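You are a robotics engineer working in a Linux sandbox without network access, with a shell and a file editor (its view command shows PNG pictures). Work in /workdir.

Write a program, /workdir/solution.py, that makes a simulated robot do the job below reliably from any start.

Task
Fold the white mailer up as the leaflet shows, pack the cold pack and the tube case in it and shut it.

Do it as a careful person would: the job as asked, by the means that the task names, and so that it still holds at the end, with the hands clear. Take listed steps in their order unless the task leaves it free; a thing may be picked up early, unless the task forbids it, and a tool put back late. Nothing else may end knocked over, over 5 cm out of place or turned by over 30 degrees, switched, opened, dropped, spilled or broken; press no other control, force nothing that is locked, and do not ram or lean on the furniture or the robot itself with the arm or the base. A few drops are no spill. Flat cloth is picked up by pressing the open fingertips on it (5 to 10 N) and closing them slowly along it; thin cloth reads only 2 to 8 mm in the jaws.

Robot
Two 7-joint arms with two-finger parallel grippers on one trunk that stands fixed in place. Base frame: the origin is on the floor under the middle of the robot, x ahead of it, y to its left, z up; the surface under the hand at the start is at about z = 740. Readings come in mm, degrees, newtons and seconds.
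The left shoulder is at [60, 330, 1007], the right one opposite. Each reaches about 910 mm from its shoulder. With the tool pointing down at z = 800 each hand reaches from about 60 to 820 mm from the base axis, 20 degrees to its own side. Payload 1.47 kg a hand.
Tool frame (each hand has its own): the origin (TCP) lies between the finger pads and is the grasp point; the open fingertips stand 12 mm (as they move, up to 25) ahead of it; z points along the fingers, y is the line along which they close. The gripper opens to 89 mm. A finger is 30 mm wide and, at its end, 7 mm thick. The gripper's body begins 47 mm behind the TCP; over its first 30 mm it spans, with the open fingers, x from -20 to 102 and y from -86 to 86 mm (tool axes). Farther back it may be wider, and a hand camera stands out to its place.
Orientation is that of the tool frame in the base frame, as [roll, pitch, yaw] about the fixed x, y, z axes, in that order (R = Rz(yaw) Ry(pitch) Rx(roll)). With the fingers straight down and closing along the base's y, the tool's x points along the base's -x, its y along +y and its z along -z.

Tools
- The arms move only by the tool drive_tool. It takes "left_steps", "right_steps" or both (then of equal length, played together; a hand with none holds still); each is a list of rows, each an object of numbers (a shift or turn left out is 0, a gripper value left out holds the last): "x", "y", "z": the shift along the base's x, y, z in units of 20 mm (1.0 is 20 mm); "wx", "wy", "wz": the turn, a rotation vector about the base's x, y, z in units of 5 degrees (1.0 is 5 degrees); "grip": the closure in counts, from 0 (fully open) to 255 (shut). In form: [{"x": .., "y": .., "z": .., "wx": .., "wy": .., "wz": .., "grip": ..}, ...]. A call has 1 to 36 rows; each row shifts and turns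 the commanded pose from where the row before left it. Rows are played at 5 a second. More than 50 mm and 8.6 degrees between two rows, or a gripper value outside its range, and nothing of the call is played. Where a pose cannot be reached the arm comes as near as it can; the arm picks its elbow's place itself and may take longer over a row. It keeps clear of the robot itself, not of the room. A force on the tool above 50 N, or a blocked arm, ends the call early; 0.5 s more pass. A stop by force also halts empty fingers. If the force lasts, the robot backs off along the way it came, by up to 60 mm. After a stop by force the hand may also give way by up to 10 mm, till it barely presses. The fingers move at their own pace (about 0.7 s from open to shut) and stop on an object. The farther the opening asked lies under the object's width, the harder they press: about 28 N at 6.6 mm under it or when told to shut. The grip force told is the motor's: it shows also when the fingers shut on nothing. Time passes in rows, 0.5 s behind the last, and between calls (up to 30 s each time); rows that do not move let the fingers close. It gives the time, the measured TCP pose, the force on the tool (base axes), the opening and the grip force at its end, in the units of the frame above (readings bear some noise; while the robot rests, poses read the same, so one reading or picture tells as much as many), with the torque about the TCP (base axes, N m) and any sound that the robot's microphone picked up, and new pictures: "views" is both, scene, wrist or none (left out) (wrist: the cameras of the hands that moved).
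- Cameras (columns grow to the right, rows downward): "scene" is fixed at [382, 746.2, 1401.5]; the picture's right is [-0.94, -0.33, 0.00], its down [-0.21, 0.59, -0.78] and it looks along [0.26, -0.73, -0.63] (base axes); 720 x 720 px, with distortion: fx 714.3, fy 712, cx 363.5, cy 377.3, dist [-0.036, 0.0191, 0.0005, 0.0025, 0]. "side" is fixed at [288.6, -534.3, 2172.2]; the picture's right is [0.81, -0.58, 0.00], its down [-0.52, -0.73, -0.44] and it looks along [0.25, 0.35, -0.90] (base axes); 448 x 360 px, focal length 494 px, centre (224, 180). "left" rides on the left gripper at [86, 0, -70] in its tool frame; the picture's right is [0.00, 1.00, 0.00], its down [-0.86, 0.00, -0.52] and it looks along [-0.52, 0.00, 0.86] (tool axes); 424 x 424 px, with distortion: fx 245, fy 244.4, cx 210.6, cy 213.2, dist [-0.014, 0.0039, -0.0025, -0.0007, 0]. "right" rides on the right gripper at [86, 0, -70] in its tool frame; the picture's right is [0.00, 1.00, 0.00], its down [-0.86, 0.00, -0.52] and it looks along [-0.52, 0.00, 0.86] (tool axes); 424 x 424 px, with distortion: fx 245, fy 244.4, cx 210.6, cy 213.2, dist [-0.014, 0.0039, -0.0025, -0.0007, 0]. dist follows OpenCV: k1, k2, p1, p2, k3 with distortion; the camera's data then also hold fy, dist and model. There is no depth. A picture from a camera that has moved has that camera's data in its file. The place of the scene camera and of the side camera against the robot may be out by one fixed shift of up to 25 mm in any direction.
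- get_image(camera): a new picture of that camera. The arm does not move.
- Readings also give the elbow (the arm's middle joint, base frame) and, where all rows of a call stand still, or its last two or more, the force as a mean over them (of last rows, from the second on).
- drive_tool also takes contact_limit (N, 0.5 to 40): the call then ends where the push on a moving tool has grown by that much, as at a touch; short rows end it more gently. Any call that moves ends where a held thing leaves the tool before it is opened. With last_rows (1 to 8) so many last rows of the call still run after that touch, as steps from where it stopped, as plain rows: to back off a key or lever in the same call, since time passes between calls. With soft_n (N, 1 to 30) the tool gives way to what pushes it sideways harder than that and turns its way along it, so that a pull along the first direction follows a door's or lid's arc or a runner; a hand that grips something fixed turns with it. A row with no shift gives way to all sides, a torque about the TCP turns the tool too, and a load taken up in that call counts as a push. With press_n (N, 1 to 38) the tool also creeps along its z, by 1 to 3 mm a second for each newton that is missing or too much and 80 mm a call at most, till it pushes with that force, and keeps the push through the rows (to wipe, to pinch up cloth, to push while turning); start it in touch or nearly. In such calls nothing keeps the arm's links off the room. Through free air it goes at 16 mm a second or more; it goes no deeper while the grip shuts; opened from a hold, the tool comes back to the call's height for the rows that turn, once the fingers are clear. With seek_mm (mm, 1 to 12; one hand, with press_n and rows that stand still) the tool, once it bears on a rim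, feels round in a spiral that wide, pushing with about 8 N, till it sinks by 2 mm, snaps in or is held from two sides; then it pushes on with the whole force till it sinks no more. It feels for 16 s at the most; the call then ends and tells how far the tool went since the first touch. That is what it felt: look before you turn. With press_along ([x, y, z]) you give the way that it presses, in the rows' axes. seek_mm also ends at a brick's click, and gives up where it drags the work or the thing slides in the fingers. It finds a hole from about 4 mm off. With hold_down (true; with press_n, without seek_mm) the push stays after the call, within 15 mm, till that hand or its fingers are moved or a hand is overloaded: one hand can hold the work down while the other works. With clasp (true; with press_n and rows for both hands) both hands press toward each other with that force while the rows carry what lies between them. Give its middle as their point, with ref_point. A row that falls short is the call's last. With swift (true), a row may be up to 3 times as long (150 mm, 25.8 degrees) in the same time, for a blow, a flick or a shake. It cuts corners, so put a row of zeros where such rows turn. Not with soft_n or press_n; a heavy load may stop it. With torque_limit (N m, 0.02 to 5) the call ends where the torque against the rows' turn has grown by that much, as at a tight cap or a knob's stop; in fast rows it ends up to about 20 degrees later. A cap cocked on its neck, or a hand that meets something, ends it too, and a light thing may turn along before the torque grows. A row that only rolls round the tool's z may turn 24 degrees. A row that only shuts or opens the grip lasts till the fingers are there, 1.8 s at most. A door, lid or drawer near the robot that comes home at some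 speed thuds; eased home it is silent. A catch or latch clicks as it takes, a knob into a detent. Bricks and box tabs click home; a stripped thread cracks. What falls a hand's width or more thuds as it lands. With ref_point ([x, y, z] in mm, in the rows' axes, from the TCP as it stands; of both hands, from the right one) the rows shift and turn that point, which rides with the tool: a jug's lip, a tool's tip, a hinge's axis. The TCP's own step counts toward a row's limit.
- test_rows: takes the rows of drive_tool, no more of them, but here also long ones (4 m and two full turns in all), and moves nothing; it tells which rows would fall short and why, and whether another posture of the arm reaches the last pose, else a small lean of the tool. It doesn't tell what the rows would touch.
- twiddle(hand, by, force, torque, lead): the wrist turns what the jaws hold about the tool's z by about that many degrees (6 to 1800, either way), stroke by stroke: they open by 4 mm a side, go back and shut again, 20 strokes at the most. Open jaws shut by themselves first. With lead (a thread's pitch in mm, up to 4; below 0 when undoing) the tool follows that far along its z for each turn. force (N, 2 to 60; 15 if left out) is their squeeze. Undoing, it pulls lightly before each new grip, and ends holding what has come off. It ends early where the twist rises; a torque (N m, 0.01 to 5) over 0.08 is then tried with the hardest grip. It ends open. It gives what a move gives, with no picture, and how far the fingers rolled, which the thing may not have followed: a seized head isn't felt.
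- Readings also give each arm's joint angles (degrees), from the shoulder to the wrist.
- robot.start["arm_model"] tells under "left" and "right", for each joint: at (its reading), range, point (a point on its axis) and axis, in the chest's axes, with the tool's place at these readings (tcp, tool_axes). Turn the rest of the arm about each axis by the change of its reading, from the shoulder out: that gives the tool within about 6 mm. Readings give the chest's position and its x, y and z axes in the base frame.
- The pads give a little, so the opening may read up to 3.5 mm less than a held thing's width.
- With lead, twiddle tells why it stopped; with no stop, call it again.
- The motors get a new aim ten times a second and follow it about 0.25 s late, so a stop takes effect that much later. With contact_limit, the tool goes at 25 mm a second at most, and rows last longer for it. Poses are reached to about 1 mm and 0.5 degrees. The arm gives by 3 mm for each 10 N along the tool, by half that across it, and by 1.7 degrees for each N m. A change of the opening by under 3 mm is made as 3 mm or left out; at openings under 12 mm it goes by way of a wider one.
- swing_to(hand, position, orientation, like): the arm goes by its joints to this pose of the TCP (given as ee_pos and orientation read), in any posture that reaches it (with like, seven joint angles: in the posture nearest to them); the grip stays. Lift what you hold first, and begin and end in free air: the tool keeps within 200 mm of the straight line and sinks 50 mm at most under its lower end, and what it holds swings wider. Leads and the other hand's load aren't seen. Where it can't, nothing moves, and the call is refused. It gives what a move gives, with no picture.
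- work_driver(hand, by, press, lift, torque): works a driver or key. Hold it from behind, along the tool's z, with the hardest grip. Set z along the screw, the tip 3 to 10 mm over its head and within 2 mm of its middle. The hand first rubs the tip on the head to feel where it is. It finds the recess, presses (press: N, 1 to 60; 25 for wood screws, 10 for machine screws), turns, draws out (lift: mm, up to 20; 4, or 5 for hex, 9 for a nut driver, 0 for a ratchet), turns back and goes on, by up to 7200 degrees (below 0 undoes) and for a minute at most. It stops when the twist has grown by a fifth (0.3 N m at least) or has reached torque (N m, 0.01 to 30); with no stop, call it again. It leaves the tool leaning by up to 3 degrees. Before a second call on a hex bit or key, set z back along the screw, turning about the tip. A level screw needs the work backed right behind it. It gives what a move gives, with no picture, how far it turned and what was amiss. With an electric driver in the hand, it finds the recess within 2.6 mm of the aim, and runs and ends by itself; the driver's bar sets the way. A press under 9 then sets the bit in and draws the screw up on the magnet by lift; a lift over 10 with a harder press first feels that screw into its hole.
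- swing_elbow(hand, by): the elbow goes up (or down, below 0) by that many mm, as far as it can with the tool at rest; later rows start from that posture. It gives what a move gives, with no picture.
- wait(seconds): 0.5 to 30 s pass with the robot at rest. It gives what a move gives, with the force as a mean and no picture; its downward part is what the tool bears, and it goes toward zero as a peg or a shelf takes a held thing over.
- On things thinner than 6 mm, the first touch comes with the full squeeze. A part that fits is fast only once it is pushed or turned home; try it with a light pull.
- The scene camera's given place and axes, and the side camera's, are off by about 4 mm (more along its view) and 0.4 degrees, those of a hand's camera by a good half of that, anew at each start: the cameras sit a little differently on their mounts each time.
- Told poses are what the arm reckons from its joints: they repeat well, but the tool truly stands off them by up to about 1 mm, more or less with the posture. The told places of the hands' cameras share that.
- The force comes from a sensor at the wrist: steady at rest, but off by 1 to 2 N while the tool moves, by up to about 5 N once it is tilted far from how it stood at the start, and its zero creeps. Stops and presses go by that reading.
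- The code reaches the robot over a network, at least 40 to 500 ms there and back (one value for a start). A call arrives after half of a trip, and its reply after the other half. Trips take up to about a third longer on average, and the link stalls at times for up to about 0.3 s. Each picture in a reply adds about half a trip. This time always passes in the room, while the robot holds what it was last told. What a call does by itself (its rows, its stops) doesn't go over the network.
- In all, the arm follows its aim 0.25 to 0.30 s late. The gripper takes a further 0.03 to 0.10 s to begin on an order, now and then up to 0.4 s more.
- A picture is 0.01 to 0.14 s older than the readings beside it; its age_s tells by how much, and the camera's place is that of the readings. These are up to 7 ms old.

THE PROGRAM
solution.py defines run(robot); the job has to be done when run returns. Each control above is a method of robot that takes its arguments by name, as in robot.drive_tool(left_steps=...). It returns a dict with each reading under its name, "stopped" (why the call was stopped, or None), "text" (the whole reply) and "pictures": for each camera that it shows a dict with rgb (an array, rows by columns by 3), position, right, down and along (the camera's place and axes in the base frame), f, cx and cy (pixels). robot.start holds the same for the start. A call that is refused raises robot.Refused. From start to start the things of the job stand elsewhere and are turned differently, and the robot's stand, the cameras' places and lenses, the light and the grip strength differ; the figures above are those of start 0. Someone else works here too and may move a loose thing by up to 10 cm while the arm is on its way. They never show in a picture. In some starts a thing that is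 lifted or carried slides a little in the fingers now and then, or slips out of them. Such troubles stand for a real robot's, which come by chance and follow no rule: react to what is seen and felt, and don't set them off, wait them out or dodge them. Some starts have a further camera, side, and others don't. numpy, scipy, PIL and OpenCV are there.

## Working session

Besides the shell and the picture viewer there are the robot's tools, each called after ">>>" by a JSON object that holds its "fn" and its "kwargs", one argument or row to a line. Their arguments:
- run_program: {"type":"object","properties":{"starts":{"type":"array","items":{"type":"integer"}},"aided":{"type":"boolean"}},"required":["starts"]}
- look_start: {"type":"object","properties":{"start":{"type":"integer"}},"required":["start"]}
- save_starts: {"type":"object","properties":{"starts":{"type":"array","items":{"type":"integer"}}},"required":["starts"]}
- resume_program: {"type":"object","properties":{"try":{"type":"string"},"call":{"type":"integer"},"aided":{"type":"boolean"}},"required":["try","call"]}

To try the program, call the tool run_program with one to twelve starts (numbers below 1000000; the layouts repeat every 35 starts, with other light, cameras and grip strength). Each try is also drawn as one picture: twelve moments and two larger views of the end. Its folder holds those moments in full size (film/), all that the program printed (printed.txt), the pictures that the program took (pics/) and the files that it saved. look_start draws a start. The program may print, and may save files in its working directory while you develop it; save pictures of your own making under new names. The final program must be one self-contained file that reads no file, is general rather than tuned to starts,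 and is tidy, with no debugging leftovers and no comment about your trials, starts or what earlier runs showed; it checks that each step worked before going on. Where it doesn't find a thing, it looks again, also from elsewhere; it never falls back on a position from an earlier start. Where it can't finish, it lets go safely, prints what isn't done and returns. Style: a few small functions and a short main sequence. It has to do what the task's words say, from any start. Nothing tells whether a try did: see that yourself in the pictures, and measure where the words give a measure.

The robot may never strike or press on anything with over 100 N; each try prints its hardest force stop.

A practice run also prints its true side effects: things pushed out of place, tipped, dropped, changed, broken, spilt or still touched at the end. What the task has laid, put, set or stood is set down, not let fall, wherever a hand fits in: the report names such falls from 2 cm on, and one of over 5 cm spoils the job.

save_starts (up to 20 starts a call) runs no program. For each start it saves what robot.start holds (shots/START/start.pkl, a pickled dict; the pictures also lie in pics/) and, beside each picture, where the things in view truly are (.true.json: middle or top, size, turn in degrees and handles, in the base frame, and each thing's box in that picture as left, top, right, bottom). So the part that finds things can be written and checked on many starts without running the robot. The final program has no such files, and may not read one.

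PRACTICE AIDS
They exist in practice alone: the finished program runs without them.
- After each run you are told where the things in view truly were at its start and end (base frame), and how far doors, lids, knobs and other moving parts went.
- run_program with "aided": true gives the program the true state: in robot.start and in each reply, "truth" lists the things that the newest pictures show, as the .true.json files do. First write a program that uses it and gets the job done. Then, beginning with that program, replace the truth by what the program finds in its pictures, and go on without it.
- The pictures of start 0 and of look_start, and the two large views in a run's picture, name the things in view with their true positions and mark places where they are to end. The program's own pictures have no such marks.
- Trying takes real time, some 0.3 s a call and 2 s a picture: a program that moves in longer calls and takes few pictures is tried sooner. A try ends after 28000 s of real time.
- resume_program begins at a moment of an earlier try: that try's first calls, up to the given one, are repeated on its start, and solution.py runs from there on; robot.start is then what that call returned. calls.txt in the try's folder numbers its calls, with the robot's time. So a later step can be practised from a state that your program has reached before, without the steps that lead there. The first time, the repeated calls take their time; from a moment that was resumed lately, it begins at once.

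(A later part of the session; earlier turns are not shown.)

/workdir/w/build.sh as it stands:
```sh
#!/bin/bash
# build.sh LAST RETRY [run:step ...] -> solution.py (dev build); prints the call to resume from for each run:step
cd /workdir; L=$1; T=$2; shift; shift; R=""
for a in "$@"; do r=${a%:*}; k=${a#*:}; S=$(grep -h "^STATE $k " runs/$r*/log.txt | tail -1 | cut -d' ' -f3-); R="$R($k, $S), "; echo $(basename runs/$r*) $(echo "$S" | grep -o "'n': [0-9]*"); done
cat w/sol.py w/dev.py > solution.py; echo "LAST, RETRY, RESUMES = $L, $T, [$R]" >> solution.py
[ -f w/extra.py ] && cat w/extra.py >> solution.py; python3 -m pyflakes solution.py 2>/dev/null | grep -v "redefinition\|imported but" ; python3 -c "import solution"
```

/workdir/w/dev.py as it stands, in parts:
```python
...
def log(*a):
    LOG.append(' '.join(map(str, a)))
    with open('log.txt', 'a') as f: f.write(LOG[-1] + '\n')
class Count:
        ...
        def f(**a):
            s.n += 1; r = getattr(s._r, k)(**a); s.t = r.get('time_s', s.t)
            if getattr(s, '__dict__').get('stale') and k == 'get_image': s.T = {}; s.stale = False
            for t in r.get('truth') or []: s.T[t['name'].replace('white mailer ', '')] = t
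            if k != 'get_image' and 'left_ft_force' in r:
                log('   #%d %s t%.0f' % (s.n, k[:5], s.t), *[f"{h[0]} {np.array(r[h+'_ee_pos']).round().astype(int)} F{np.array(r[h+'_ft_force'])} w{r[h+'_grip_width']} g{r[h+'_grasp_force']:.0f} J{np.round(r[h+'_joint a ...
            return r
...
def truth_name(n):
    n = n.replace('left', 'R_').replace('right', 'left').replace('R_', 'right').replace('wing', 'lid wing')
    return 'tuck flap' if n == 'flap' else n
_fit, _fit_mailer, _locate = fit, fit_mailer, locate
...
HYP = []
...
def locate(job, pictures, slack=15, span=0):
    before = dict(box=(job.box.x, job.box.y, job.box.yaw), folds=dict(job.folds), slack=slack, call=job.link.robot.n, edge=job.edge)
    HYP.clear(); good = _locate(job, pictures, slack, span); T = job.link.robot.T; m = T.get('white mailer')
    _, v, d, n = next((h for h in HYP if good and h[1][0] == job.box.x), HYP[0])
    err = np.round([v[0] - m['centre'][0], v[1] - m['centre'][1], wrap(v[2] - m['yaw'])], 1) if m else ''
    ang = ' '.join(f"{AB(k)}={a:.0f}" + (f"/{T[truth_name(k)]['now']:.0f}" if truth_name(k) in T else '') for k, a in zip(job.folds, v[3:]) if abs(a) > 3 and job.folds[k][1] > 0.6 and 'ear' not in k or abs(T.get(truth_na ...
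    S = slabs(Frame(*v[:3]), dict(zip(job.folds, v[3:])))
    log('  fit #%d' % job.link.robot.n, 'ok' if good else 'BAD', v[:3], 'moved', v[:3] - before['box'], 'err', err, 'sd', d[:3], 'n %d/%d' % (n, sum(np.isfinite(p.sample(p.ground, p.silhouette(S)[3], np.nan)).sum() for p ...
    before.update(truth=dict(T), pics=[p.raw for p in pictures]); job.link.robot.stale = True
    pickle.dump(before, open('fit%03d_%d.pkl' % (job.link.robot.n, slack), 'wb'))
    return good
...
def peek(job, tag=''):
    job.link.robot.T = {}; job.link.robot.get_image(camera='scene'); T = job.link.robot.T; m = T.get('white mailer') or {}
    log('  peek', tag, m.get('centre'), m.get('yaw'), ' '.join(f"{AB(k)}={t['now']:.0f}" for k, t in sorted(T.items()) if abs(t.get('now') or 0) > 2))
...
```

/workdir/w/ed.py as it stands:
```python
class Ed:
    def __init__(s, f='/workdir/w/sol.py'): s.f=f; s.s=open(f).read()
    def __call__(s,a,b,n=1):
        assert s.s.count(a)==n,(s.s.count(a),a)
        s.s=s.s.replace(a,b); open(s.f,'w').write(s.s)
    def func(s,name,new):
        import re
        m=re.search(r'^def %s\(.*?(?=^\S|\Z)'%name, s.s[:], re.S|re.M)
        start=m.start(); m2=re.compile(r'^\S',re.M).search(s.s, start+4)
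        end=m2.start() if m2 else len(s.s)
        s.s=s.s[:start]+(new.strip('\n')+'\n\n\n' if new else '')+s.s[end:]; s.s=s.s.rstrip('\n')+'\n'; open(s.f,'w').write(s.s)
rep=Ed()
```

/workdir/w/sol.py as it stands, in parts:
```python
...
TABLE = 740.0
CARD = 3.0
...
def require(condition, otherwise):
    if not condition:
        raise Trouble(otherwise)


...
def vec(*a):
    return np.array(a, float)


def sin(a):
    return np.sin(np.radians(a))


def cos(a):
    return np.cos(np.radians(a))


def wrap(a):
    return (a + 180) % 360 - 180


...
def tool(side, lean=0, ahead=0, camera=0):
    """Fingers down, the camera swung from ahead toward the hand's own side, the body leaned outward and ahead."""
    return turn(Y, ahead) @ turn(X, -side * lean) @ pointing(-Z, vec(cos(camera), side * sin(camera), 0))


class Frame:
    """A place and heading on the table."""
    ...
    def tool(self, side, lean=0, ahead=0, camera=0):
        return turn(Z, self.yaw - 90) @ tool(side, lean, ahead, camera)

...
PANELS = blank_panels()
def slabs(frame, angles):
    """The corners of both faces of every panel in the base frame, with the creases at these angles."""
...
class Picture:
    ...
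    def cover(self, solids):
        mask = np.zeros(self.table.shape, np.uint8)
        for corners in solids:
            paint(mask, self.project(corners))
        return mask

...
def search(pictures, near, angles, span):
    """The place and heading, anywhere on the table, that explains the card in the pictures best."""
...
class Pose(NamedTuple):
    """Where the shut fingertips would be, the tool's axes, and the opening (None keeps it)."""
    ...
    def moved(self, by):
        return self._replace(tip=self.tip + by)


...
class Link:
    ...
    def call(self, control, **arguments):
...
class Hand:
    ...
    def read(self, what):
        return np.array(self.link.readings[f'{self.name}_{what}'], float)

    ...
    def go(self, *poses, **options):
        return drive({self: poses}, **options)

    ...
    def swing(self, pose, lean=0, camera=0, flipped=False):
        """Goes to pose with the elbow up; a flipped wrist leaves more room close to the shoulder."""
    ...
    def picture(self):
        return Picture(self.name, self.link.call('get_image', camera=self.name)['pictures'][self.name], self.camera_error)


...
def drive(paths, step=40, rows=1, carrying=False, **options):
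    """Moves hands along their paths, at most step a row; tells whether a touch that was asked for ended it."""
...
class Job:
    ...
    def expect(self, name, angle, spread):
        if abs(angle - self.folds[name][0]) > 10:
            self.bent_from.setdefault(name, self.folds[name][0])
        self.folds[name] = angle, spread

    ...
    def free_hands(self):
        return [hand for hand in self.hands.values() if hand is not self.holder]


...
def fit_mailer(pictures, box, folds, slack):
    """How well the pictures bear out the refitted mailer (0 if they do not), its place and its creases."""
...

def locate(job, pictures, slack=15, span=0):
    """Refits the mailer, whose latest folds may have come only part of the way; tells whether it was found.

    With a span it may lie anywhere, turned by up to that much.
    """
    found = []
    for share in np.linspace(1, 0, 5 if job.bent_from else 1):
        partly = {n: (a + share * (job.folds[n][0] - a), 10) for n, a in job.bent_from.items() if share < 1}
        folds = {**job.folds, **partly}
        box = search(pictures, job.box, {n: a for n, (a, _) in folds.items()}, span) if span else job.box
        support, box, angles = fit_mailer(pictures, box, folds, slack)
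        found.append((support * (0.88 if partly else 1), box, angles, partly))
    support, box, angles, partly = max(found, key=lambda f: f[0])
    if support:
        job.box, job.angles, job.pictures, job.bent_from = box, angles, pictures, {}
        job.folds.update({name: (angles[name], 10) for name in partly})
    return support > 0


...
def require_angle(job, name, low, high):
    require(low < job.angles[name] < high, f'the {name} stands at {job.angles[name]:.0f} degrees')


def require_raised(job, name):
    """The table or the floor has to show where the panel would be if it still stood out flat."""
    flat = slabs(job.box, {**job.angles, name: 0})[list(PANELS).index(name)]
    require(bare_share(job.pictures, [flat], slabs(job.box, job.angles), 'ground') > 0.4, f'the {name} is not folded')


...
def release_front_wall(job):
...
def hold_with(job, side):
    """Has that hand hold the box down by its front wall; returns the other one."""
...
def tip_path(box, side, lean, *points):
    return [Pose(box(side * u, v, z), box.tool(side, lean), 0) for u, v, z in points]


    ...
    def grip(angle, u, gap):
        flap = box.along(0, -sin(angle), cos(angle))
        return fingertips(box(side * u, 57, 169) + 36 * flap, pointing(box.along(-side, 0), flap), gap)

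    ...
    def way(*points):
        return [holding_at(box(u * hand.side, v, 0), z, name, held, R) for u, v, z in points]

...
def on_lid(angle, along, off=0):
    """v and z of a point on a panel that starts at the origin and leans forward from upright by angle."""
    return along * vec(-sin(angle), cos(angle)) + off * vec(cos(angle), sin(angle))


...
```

View /workdir/w/m.png

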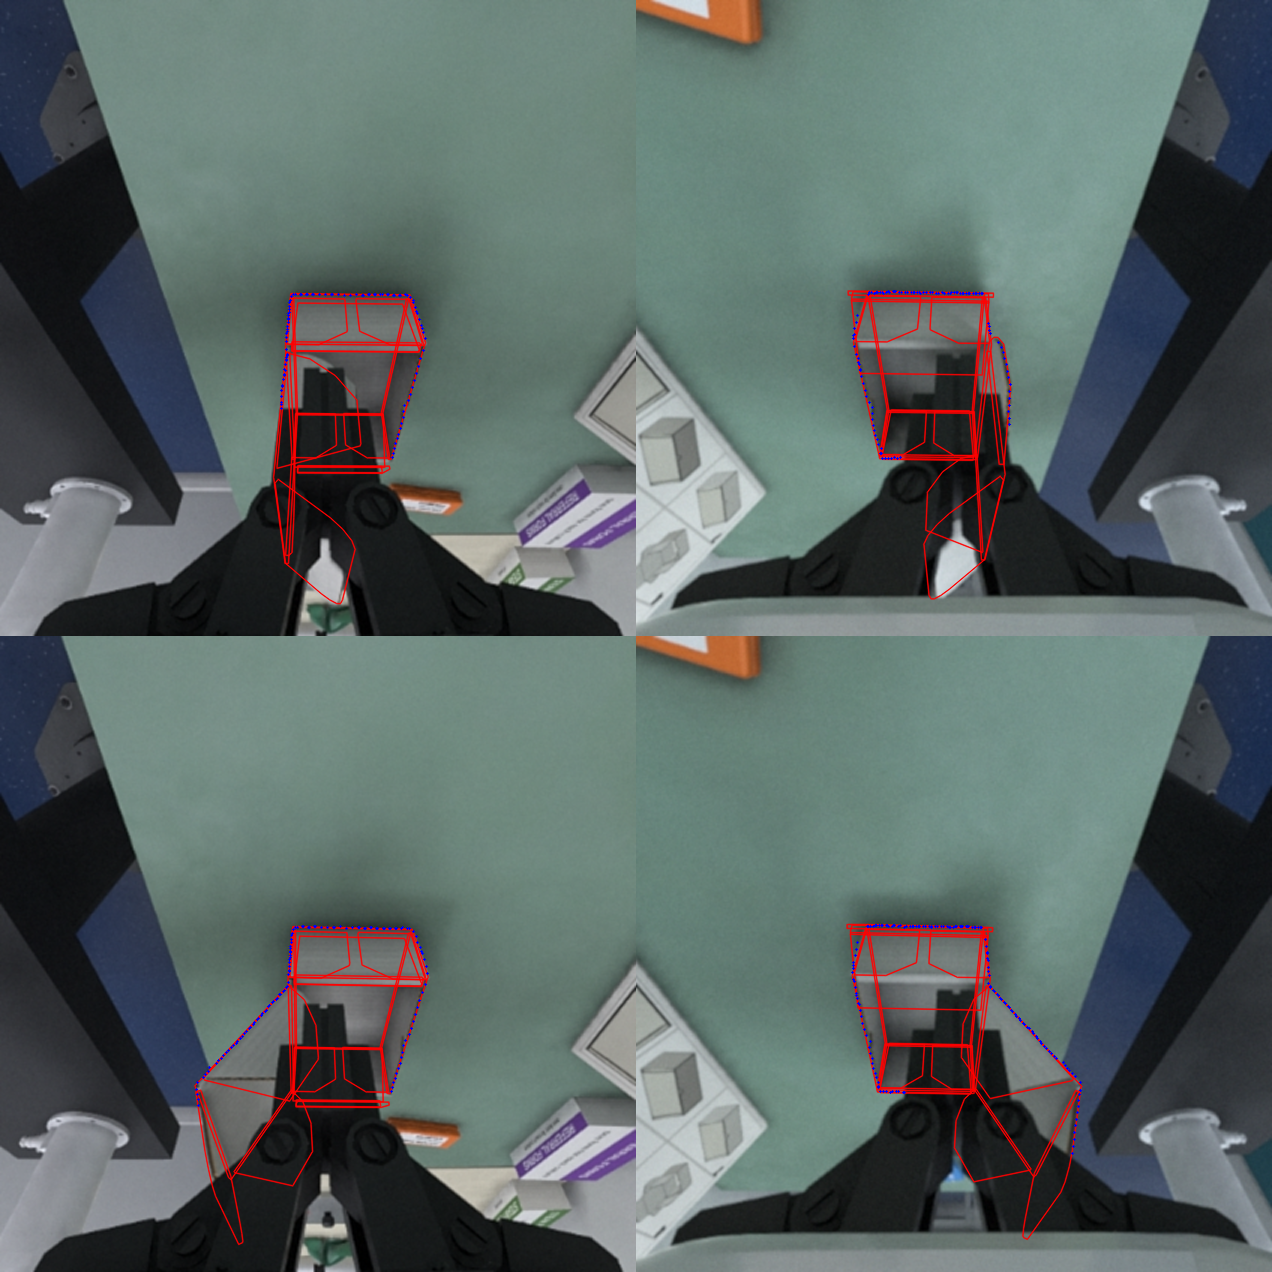

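```bash
cd /workdir/w; cp sol.py sol_v2.py; python3 - <<'E'
from ed import rep
rep("""TABLE = 740.0
""","""TABLE = 740.0
BEAM = 162.0  # the front of the robot's own cross-beam, whose top is level with the table
""")
rep("""    def wait(self, seconds):
        self.link.call('wait'""","""    def cramped(self):
        return self.edge < BEAM + 160

    def wait(self, seconds):
        self.link.call('wait'""")
rep.func('next_place','''
def next_place(box, job):
    """Where the next stroke is to take the blank, or None once it lies right.

    It is to lie with its lid to one side and a corner of its front wall and of its flap over the table's edge,
    so that a finger gets under them. The overhanging side wall droops, so it either stays short of the beam or
    slides onto it in one stroke, askew, while the table still bears it.
    """
    crossing = job.cramped() and box.x > BEAM + 215
    angle = wrap(90 - (102 if crossing else 88) * job.lid_side - box.yaw)
    x = job.edge + 32 if job.cramped() else max(job.edge + 32, BEAM + 228)
    if abs(angle) > 21 or crossing and abs(box.x - job.edge - 125) > 16:
        x = job.edge + 125
    shift = vec(x - box.x, -55 * job.lid_side - box.y)
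    if abs(angle) < 2.5 and abs(shift[0]) < 5 and abs(shift[1]) < 25:
        return None
    shift *= 65 / max(np.linalg.norm(shift), 65)
    return Frame(box.x + shift[0], box.y + shift[1], box.yaw + np.clip(angle, -48, 48))
''')
rep("""    cramped = job.edge < 320
    hand.swing(clear, lean=40, flipped=cramped)""","""    hand.swing(clear, lean=40, flipped=job.cramped())""")
rep("    if cramped:\n","    if job.cramped():\n")
rep.func('viewpoint','''
def viewpoint(job, hand, back=30):
    """From the hand's own side; higher and closer once the side walls no longer stand out."""
    back, aside, height, lean = (60, 140, 270, 25) if len(job.rolled) == 2 else (back, 200, 200, 10)
    place = vec(job.box.x - back, job.box.y + aside * hand.side, TABLE + height)
    return Pose(place, tool(hand.side, lean, camera=90), 0)
''')
rep("""    \"\"\"How well the pictures bear out the refitted mailer (0 if they do not), its place and its creases.\"\"\"""",
    """    \"\"\"How much of the pictures the refitted mailer explains (0 if it does not fit), its place and its creases.\"\"\"""")
rep("""    return support * good, Frame(""","""    explained = sum(np.nansum(p.cover(solids) * (1 - 5 * p.ground)) for p in pictures)
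    return max(explained, 1) * good, Frame(""")
rep.func('locate','''
def locate(job, pictures, slack=15, span=0, unsure=False):
    """Refits the mailer and tells whether it was found.

    With a span it may lie anywhere, turned by up to that much. If unsure, the latest folds may have come only part
    of the way.
    """
    found = []
    for share in np.linspace(1, 0, 5 if unsure and job.bent_from else 1):
        partly = {n: (a + share * (b - a), 10) for n, (a, b) in job.bent_from.items() if share < 1}
        folds = {**job.folds, **partly}
        box = search(pictures, job.box, {n: a for n, (a, _) in folds.items()}, span) if span else job.box
        score, box, angles = fit_mailer(pictures, box, folds, slack)
        found.append((score * (0.98 if partly else 1), box, angles, partly))
    score, box, angles, partly = max(found, key=lambda f: f[0])
    if score:
        job.box, job.angles, job.pictures = box, angles, pictures
        job.folds.update({name: (angles[name], 10) for name in partly})
    return score > 0
''')
rep("""            self.bent_from.setdefault(name, self.folds[name][0])""","""            self.bent_from[name] = self.folds[name][0], angle""")
rep.func('look','''
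def look(job, hands=None, back=30, slack=15, unsure=False):
    """Takes the free hands to their viewpoints and locates the mailer anew; returns how far it has moved."""
    hands, last = hands or job.free_hands(), job.box
    drive({hand: [viewpoint(job, hand, back)] for hand in hands})
    pictures = [hand.picture() for hand in hands]
    require(any(locate(job, pictures, slack, span, unsure) for span in (0, 48)), 'the mailer does not look as it should')
    return np.linalg.norm(job.box.origin - last.origin) + 1.5 * abs(wrap(job.box.yaw - last.yaw))
''')
rep("""        if locate(job, pictures, span=64 if job.lid_side else 180):
            look(job)
""","""        if locate(job, pictures, span=64 if job.lid_side else 180, unsure=True):
            look(job, unsure=True)
""")
rep("""    for again in range(4):
        try:
            if again:""","""    job.bent_from.clear()
    for again in range(4):
        try:
            if again:""")
rep("""    job.rolled.add(side)
""","""    job.rolled.add(side)
    job.bent_from.clear()
""")
rep("look(job, back=90, slack=4)","look(job, slack=4)",2)
rep("look(job, back=90)","look(job)")
E
python3 - <<'E'
import re
s=open('/workdir/w/dev.py').read()
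s=s.replace("def locate(job, pictures, slack=15, span=0):","def locate(job, pictures, slack=15, span=0, unsure=False):").replace("_locate(job, pictures, slack, span)","_locate(job, pictures, slack, span, unsure)").replace("edge=job.edge)\n    HYP","edge=job.edge, bent_from=dict(job.bent_from))\n    HYP")
open('/workdir/w/dev.py','w').write(s)
E
cat > extra.py <<'E'
def fold_wing(job, side, lean_lid=False):
    hand = job.hands[side]
    box = job.box
    keys = (118, 70), (112, 48), (90, 28), (66, 10), (44, 24), (34, 42)
    job.expect(f'{hand.name} wing', 94, 6)
    hand.go(aside(box, side), *tip_path(box, side, 80, (175, 30, 135), (165, 105, 122), (122, 100, 122)))
    hand.go(*tip_path(box, side, 80, *[(u, v, 122) for u, v in keys]), step=10)
    peek(job, 'end')
    for p in ((40, 0, 126), (60, -1.7, 127.5), (80, -3.3, 129), (100, -5, 130.5), (120, -6.7, 132), (160, -10, 135)):
        hand.go(*tip_path(box, side, 80, p), step=20); peek(job, p)
    hand.go(aside(box, side)); peek(job, 'aside')
    for n, a in (('outer wall', 90), ('wall top', 80), ('inner wall', 99)): job.folds['right ' + n] = a, 0.5
    look(job, slack=4)
    release_front_wall(job)
    look(job)
E
cd ..; w/build.sh 12 False 064_start22:12
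```

```text
064_start22 'n': 232
```

>>> {"fn": "resume_program", "kwargs": {
  "try": "064_start22",
  "call": 232,
  "aided": true
}}

```text
start 22: the program ran to its end; ended at 605 s after 25 calls; force stops 0; side effects: none; picture: runs/065_start22/film.png
truly, at the start (base frame, mm): white mailer middle [523.0, 208.0, 741.0], turned 130.0 degrees; cold pack middle [442.0, 457.0, 748.0], turned 105.0 degrees; white mailer inside top [520.0, 205.0, 743.0], turned 130.0 degrees; tube case middle [444.0, -191.0, 751.0], turned 165.0 degrees; white mailer right inner wall middle [398.0, 357.0, 741.0], turned to 0.0 degrees (shut 90.0, open 0.0); white mailer right front ear middle [514.0, 349.0, 741.0], turned to -0.0 degrees (shut 90.0, open 0.0); white mailer right wall top middle [420.0, 331.0, 741.0], turned to 0.0 degrees (shut 90.0, open 0.0); white mailer left lid wing middle [460.0, 18.0, 741.0], turned to 0.0 degrees (shut 90.0, open 0.0); white mailer tuck flap middle [331.0, 48.0, 741.0], turned to -0.0 degrees (shut 90.0, open 0.0); white mailer right outer wall middle [442.0, 304.0, 741.0], turned to -0.0 degrees (shut 90.0, open 0.0); white mailer lid middle [393.0, 99.0, 741.0], turned to -0.0 degrees (shut 90.0, open 0.0); white mailer left back ear middle [531.0, 67.0, 741.0], turned to 0.0 degrees (shut 90.0, open 0.0); white mailer right back ear middle [385.0, 241.0, 741.0], turned to 0.0 degrees (shut 90.0, open 0.0); white mailer back wall middle [457.0, 153.0, 741.0], turned to -0.0 degrees (shut 90.0, open 0.0); white mailer front wall middle [588.0, 263.0, 741.0], turned to 0.0 degrees (shut 90.0, open 0.0); white mailer right lid wing middle [325.0, 180.0, 741.0], turned to 0.0 degrees (shut 90.0, open 0.0)
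truly, at the end (base frame, mm): white mailer middle [470.0, -1.0, 741.0], turned 89.0 degrees; cold pack middle [458.0, 510.0, 748.0], turned 104.0 degrees; white mailer inside top [466.0, -1.0, 743.0], turned 89.0 degrees; tube case middle [611.0, -324.0, 751.0], turned 164.0 degrees; white mailer left lid wing middle [412.0, -106.0, 857.0], turned to 1.0 degrees (shut 90.0, open 0.0); white mailer tuck flap middle [433.0, -1.0, 927.0], turned to 53.1 degrees (shut 90.0, open 0.0); white mailer right lid wing middle [436.0, 89.0, 858.0], turned to 71.3 degrees (shut 90.0, open 0.0); white mailer lid middle [413.0, -1.0, 857.0], turned to -1.3 degrees (shut 90.0, open 0.0); white mailer right wall top middle [471.0, 89.0, 805.0], turned to 80.0 degrees (shut 90.0, open 0.0); white mailer left wall top middle [469.0, -91.0, 805.0], turned to 80.2 degrees (shut 90.0, open 0.0); white mailer right back ear middle [440.0, 89.0, 772.0], turned to 89.5 degrees (shut 90.0, open 0.0); white mailer left back ear middle [438.0, -91.0, 772.0], turned to 89.5 degrees (shut 90.0, open 0.0); white mailer right outer wall middle [471.0, 92.0, 773.0], turned to 89.6 degrees (shut 90.0, open 0.0); white mailer right inner wall middle [471.0, 85.0, 775.0], turned to 99.2 degrees (shut 90.0, open 0.0); white mailer left outer wall middle [469.0, -95.0, 773.0], turned to 89.6 degrees (shut 90.0, open 0.0); white mailer left inner wall middle [469.0, -88.0, 775.0], turned to 99.1 degrees (shut 90.0, open 0.0)
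truly, parts that move: white mailer right inner wall turns from 90 (shut) to 0 (open) degrees: 0 at the start, 0 to 111.1 on the way, 99.2 at the end; white mailer right front ear turns from 90 (shut) to 0 (open) degrees: -0 at the start, -8 to 163 on the way, 89.5 at the end; white mailer right wall top turns from 90 (shut) to 0 (open) degrees: 0 at the start, 0 to 99 on the way, 80 at the end; white mailer left lid wing turns from 90 (shut) to 0 (open) degrees: 0 at the start, 0 to 11.2 on the way, 1 at the end; white mailer tuck flap turns from 90 (shut) to 0 (open) degrees: -0 at the start, -0 to 119.9 on the way, 53.1 at the end; white mailer right outer wall turns from 90 (shut) to 0 (open) degrees: -0 at the start, -0 to 90.4 on the way, 89.6 at the end; white mailer lid turns from 90 (shut) to 0 (open) degrees: -0 at the start, -13.2 to 5.7 on the way, -1.3 at the end; white mailer left back ear turns from 90 (shut) to 0 (open) degrees: 0 at the start, -28.3 to 164.7 on the way, 89.5 at the end
done; calls 257
```

```bash
cd /workdir; grep -v ^STATE runs/065*/log.txt | sed 's/J\[[^]]*\]//g; s/  */ /g; s/ [LR][FB]E=[0-9]*//g; s/ [LR][OI]W=[0-9]*//g; s/ [LR]WT=[0-9]*//g' | cut -c1-200; python3 w/vf.py $(ls runs/065*/fit*.pkl)
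```

```text
STEP 12 fold_wing call 232 t 573.6
 #233 drive t579 l [374 148 866] F[-4.2 0.9 2.1] w0.0 g23 
 #234 drive t583 l [431 59 867] F[-2.9 2.4 2.2] w0.0 g23 
 peek end [470.0, -3.0, 741.0] 90.0 FW=90 LID=-5 RLW=172 FLAP=53
 #236 drive t585 l [473 63 871] F[-3.9 0.8 1.9] w0.0 g22 
 peek (40, 0, 126) [470.0, -3.0, 741.0] 90.0 FW=90 RLW=126 FLAP=53
 #238 drive t586 l [476 83 873] F[-2.7 0.4 2.7] w0.0 g22 
 peek (60, -1.7, 127.5) [470.0, -2.0, 741.0] 90.0 FW=90 RLW=105
 #240 drive t588 l [477 104 874] F[-3.9 1.2 1.5] w0.0 g22 
 peek (80, -3.3, 129) [470.0, -2.0, 742.0] 90.0 FW=90 RLW=83
 #242 drive t589 l [480 124 876] F[-4.5 0.9 1.9] w0.0 g23 
 peek (100, -5, 130.5) [470.0, -2.0, 742.0] 90.0 FW=90 RLW=69
 #244 drive t590 l [481 144 877] F[-4.5 0.9 1.9] w0.0 g23 
 peek (120, -6.7, 132) [470.0, -2.0, 742.0] 90.0 BW=89 FW=90 RLW=71
 #246 drive t592 l [486 183 880] F[-4.7 1. 1.7] w0.0 g22 
 peek (160, -10, 135) [470.0, -2.0, 742.0] 89.0 BW=89 FW=90 RLW=71
 #248 drive t594 l [507 244 909] F[-3.4 0.5 2.2] w0.0 g22 
 peek aside [470.0, -1.0, 742.0] 89.0 BW=89 FW=90
 #250 drive t597 l [ 411 150 1032] F[-2. 0.4 1.3] w0.0 g22 
 fit #251 ok [472.2 -3.3 89.3] moved [ 1. -2.2 0.7] err [ 2.2 -2.3 0.3] sd [0.4 0.4 0.3] n 183/212 sh 0.001 FW=90/90 BW=89/89 FLAP=55 LW=94
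 #252 drive t600 r [521 -39 787] F[-0.3 0.3 0.1] w21.9 g0 
 #253 drive t601 r [521 -39 843] F[-0.2 0.3 0.2] w21.9 g0 
 #254 drive t603 r [ 544 -174 894] F[-0.7 0.8 0.1] w21.9 g0 
 #255 drive t604 l [ 413 148 1032] F[-2.4 0.7 1.2] w0.0 g23 r [ 412 -153 1032] F[-0.4 0.1 0. ] w0.0 g23 
 fit #257 ok [471.6 -2.1 88.7] moved [-0.6 1.3 -0.6] err [ 1.6 -1.1 -0.3] sd [0.4 0.4 0.2] n 321/388 sh 0.004 FW=90 BW=89 FLAP=50/53 LW=94/71
[472.2  -3.3  89.3] [0.4 0.4 0.3] 183 0.0007514841812579845 {'front wall': 90, 'back wall': 89, 'flap': 55, 'left front ear': 90, 'left back ear': 90, 'left wing': 94, 'left outer wall': 90, 'left wall top': 80, 'left inner wall': 99, 'right front ear': 90, 'right back ear': 90, 'right outer wall': 90, 'right wall top': 80, 'right inner wall': 99}
[471.6  -2.1  88.7] [0.4 0.4 0.2] 321 0.004218628575657773 {'front wall': 90, 'back wall': 89, 'flap': 50, 'left front ear': 90, 'left back ear': 90, 'left wing': 94, 'left outer wall': 90, 'left wall top': 80, 'left inner wall': 99, 'right front ear': 90, 'right back ear': 90, 'right outer wall': 90, 'right wall top': 80, 'right inner wall': 99}
```

View /workdir/w/m.png

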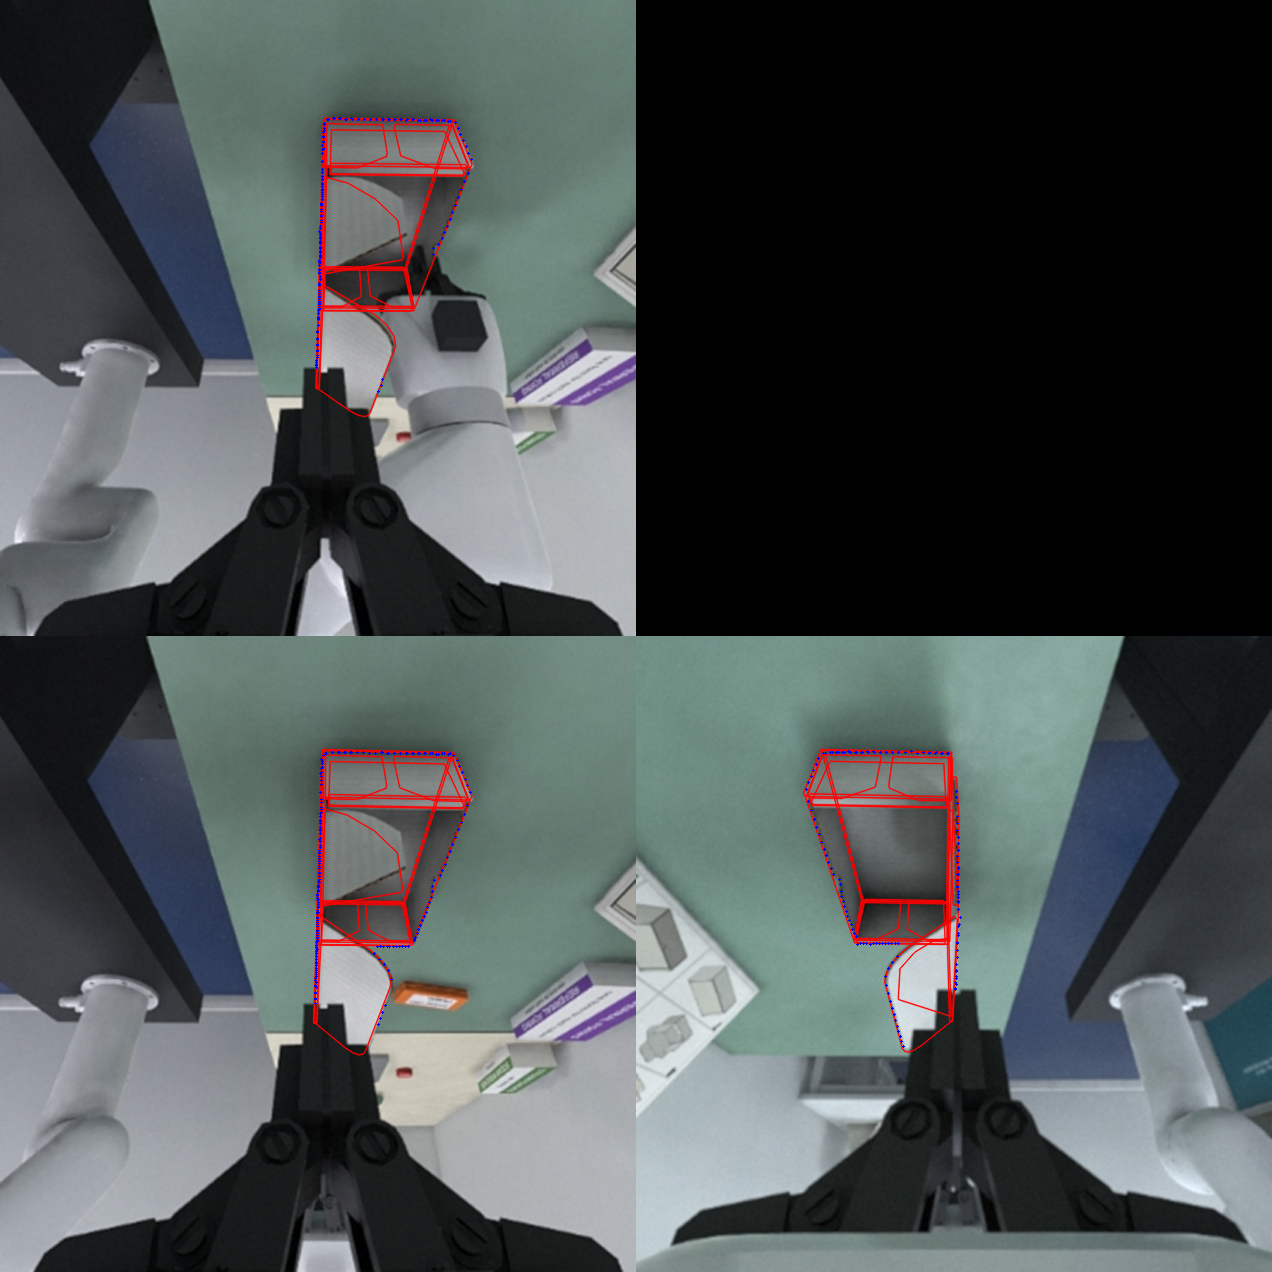

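```bash
cd /workdir/w; rm extra.py; python3 - <<'E'
from ed import rep
rep("(60, 140, 270, 25)","(60, 145, 270, 22)")
rep.func('require_raised','''
def require_past(job, name, angle, pictures):
    """The table or the floor has to show where the panel would be if it had stopped at that angle."""
    stopped = slabs(job.box, {**job.angles, name: angle})[list(PANELS).index(name)]
    require(bare_share(pictures, [stopped], slabs(job.box, job.angles), 'ground') > 0.5, f'the {name} is not folded')
''')
rep("require_raised(job, ear)","require_past(job, ear, 0, job.pictures)")
rep("""    hand = hold_with(job, -side)
    if not job.rolled:
""","""    hand = hold_with(job, -side)
    if side in job.rolled:
        return
    if not job.rolled:
""")
rep("""    box = job.box
    hand.go(aside(box, side).moved(Z * 50), grip(0, 165, 45), grip(0, 60, 45), step=30)
    hand.go(grip(0, 60, 0), rows=6)
""","""    box, start = job.box, job.angles['flap']
    if start > 45:
        return
    hand.go(aside(box, side).moved(Z * 50), grip(start, 165, 45), grip(start, 60, 45), step=30)
    hand.go(grip(start, 60, 0), rows=6)
""")
rep("np.linspace(0, 120, 16)","np.linspace(start, 120, 16)")
rep.func('fold_wing','''
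def fold_wing(job, side, lean_lid=False):
    """Sweeps a lid wing flat onto the lid, so that it springs back to square.

    With lean_lid the push goes on and leaves the lid leaning back, out of the way of the packing hand.
    """
    def beside_lid(u, off):
        return u, *(HINGE + on_lid(lid, 58, off))

    def leaning(angle):
        return 34, *(HINGE + (-15, 11) + on_lid(-angle, 58, -6))

    hand = hold_with(job, -side)
    box, lid, wing = job.box, job.angles['lid'], f'{hand.name} wing'
    keys = (118, 16), (112, -6), (90, -26), (66, -44), (44, -30), (34, -12)
    job.expect(wing, 94, 2)
    hand.go(aside(box, side), *tip_path(box, side, 80, (175, 30, 135), beside_lid(165, 51), beside_lid(122, 46)))
    hand.go(*tip_path(box, side, 80, *[beside_lid(*key) for key in keys]), step=10)
    if lean_lid:
        job.expect('lid', -30, 8)
        angles = [a for a in (12, 24, 36, 48, 58, 68) if a > -lid] + [74, 74, 74, 56, 38, 20]
        hand.go(*tip_path(box, side, 80, *map(leaning, angles)))
    hand.go(*tip_path(box, side, 80, (42, -20, 126), (160, -25, 135)), step=20)
    hand.go(aside(box, side))
    look(job, slack=4)
    hand.go(Pose(job.box(60 * side, 110, 265), job.box.tool(side)))
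    require_past(job, wing, 65, [hand.picture()])
    hand.go(viewpoint(job, hand))
    if lean_lid:
        require_angle(job, 'lid', -45, -15)
''')
rep.func('on_lid','')
rep("""def fold_flap(job, side):""",'''def on_lid(angle, along, off=0):
    """v and z of a point on a panel that starts at the origin and leans forward from upright by angle."""
    return along * vec(-sin(angle), cos(angle)) + off * vec(cos(angle), sin(angle))


def fold_flap(job, side):''')
rep("X, Y, Z = np.eye(3)\n","HINGE = np.array((54, 64.3))  # v and z of the lid's crease\nX, Y, Z = np.eye(3)\n")
rep("v, z = vec(54, 64.3) + front +","v, z = HINGE + front +")
rep("v, z = vec(54 - gap / 2, 64.3) + on_lid(lid, along, CARD / 2)","v, z = HINGE - (gap / 2, 0) + on_lid(lid, along, CARD / 2)")
rep("""    require_angle(job, 'lid', 82, 98)
""","""    require_angle(job, 'lid', 84, 98)
    for angle in (72, 45, 10, -25):
        require_past(job, 'lid', angle, job.pictures)
""")
E
cat >> dev.py <<'E'
_bare = bare_share
def bare_share(*a):
    bare_share.last = r = _bare(*a); return r
_past = require_past
def require_past(job, name, angle, pictures):
    if 'wing' in name: pickle.dump(dict(pics=[p.raw for p in pictures], box=(job.box.x, job.box.y, job.box.yaw), angles=dict(job.angles)), open('wing%03d.pkl' % job.link.robot.n, 'wb'))
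    try: _past(job, name, angle, pictures)
    finally: log('  past', name, angle, '%.2f' % bare_share.last, 'true', job.link.robot.T.get(truth_name(name), {}).get('now'))
E
cd ..; w/build.sh 20 True 064_start22:11
```

```text
064_start22 'n': 224
```

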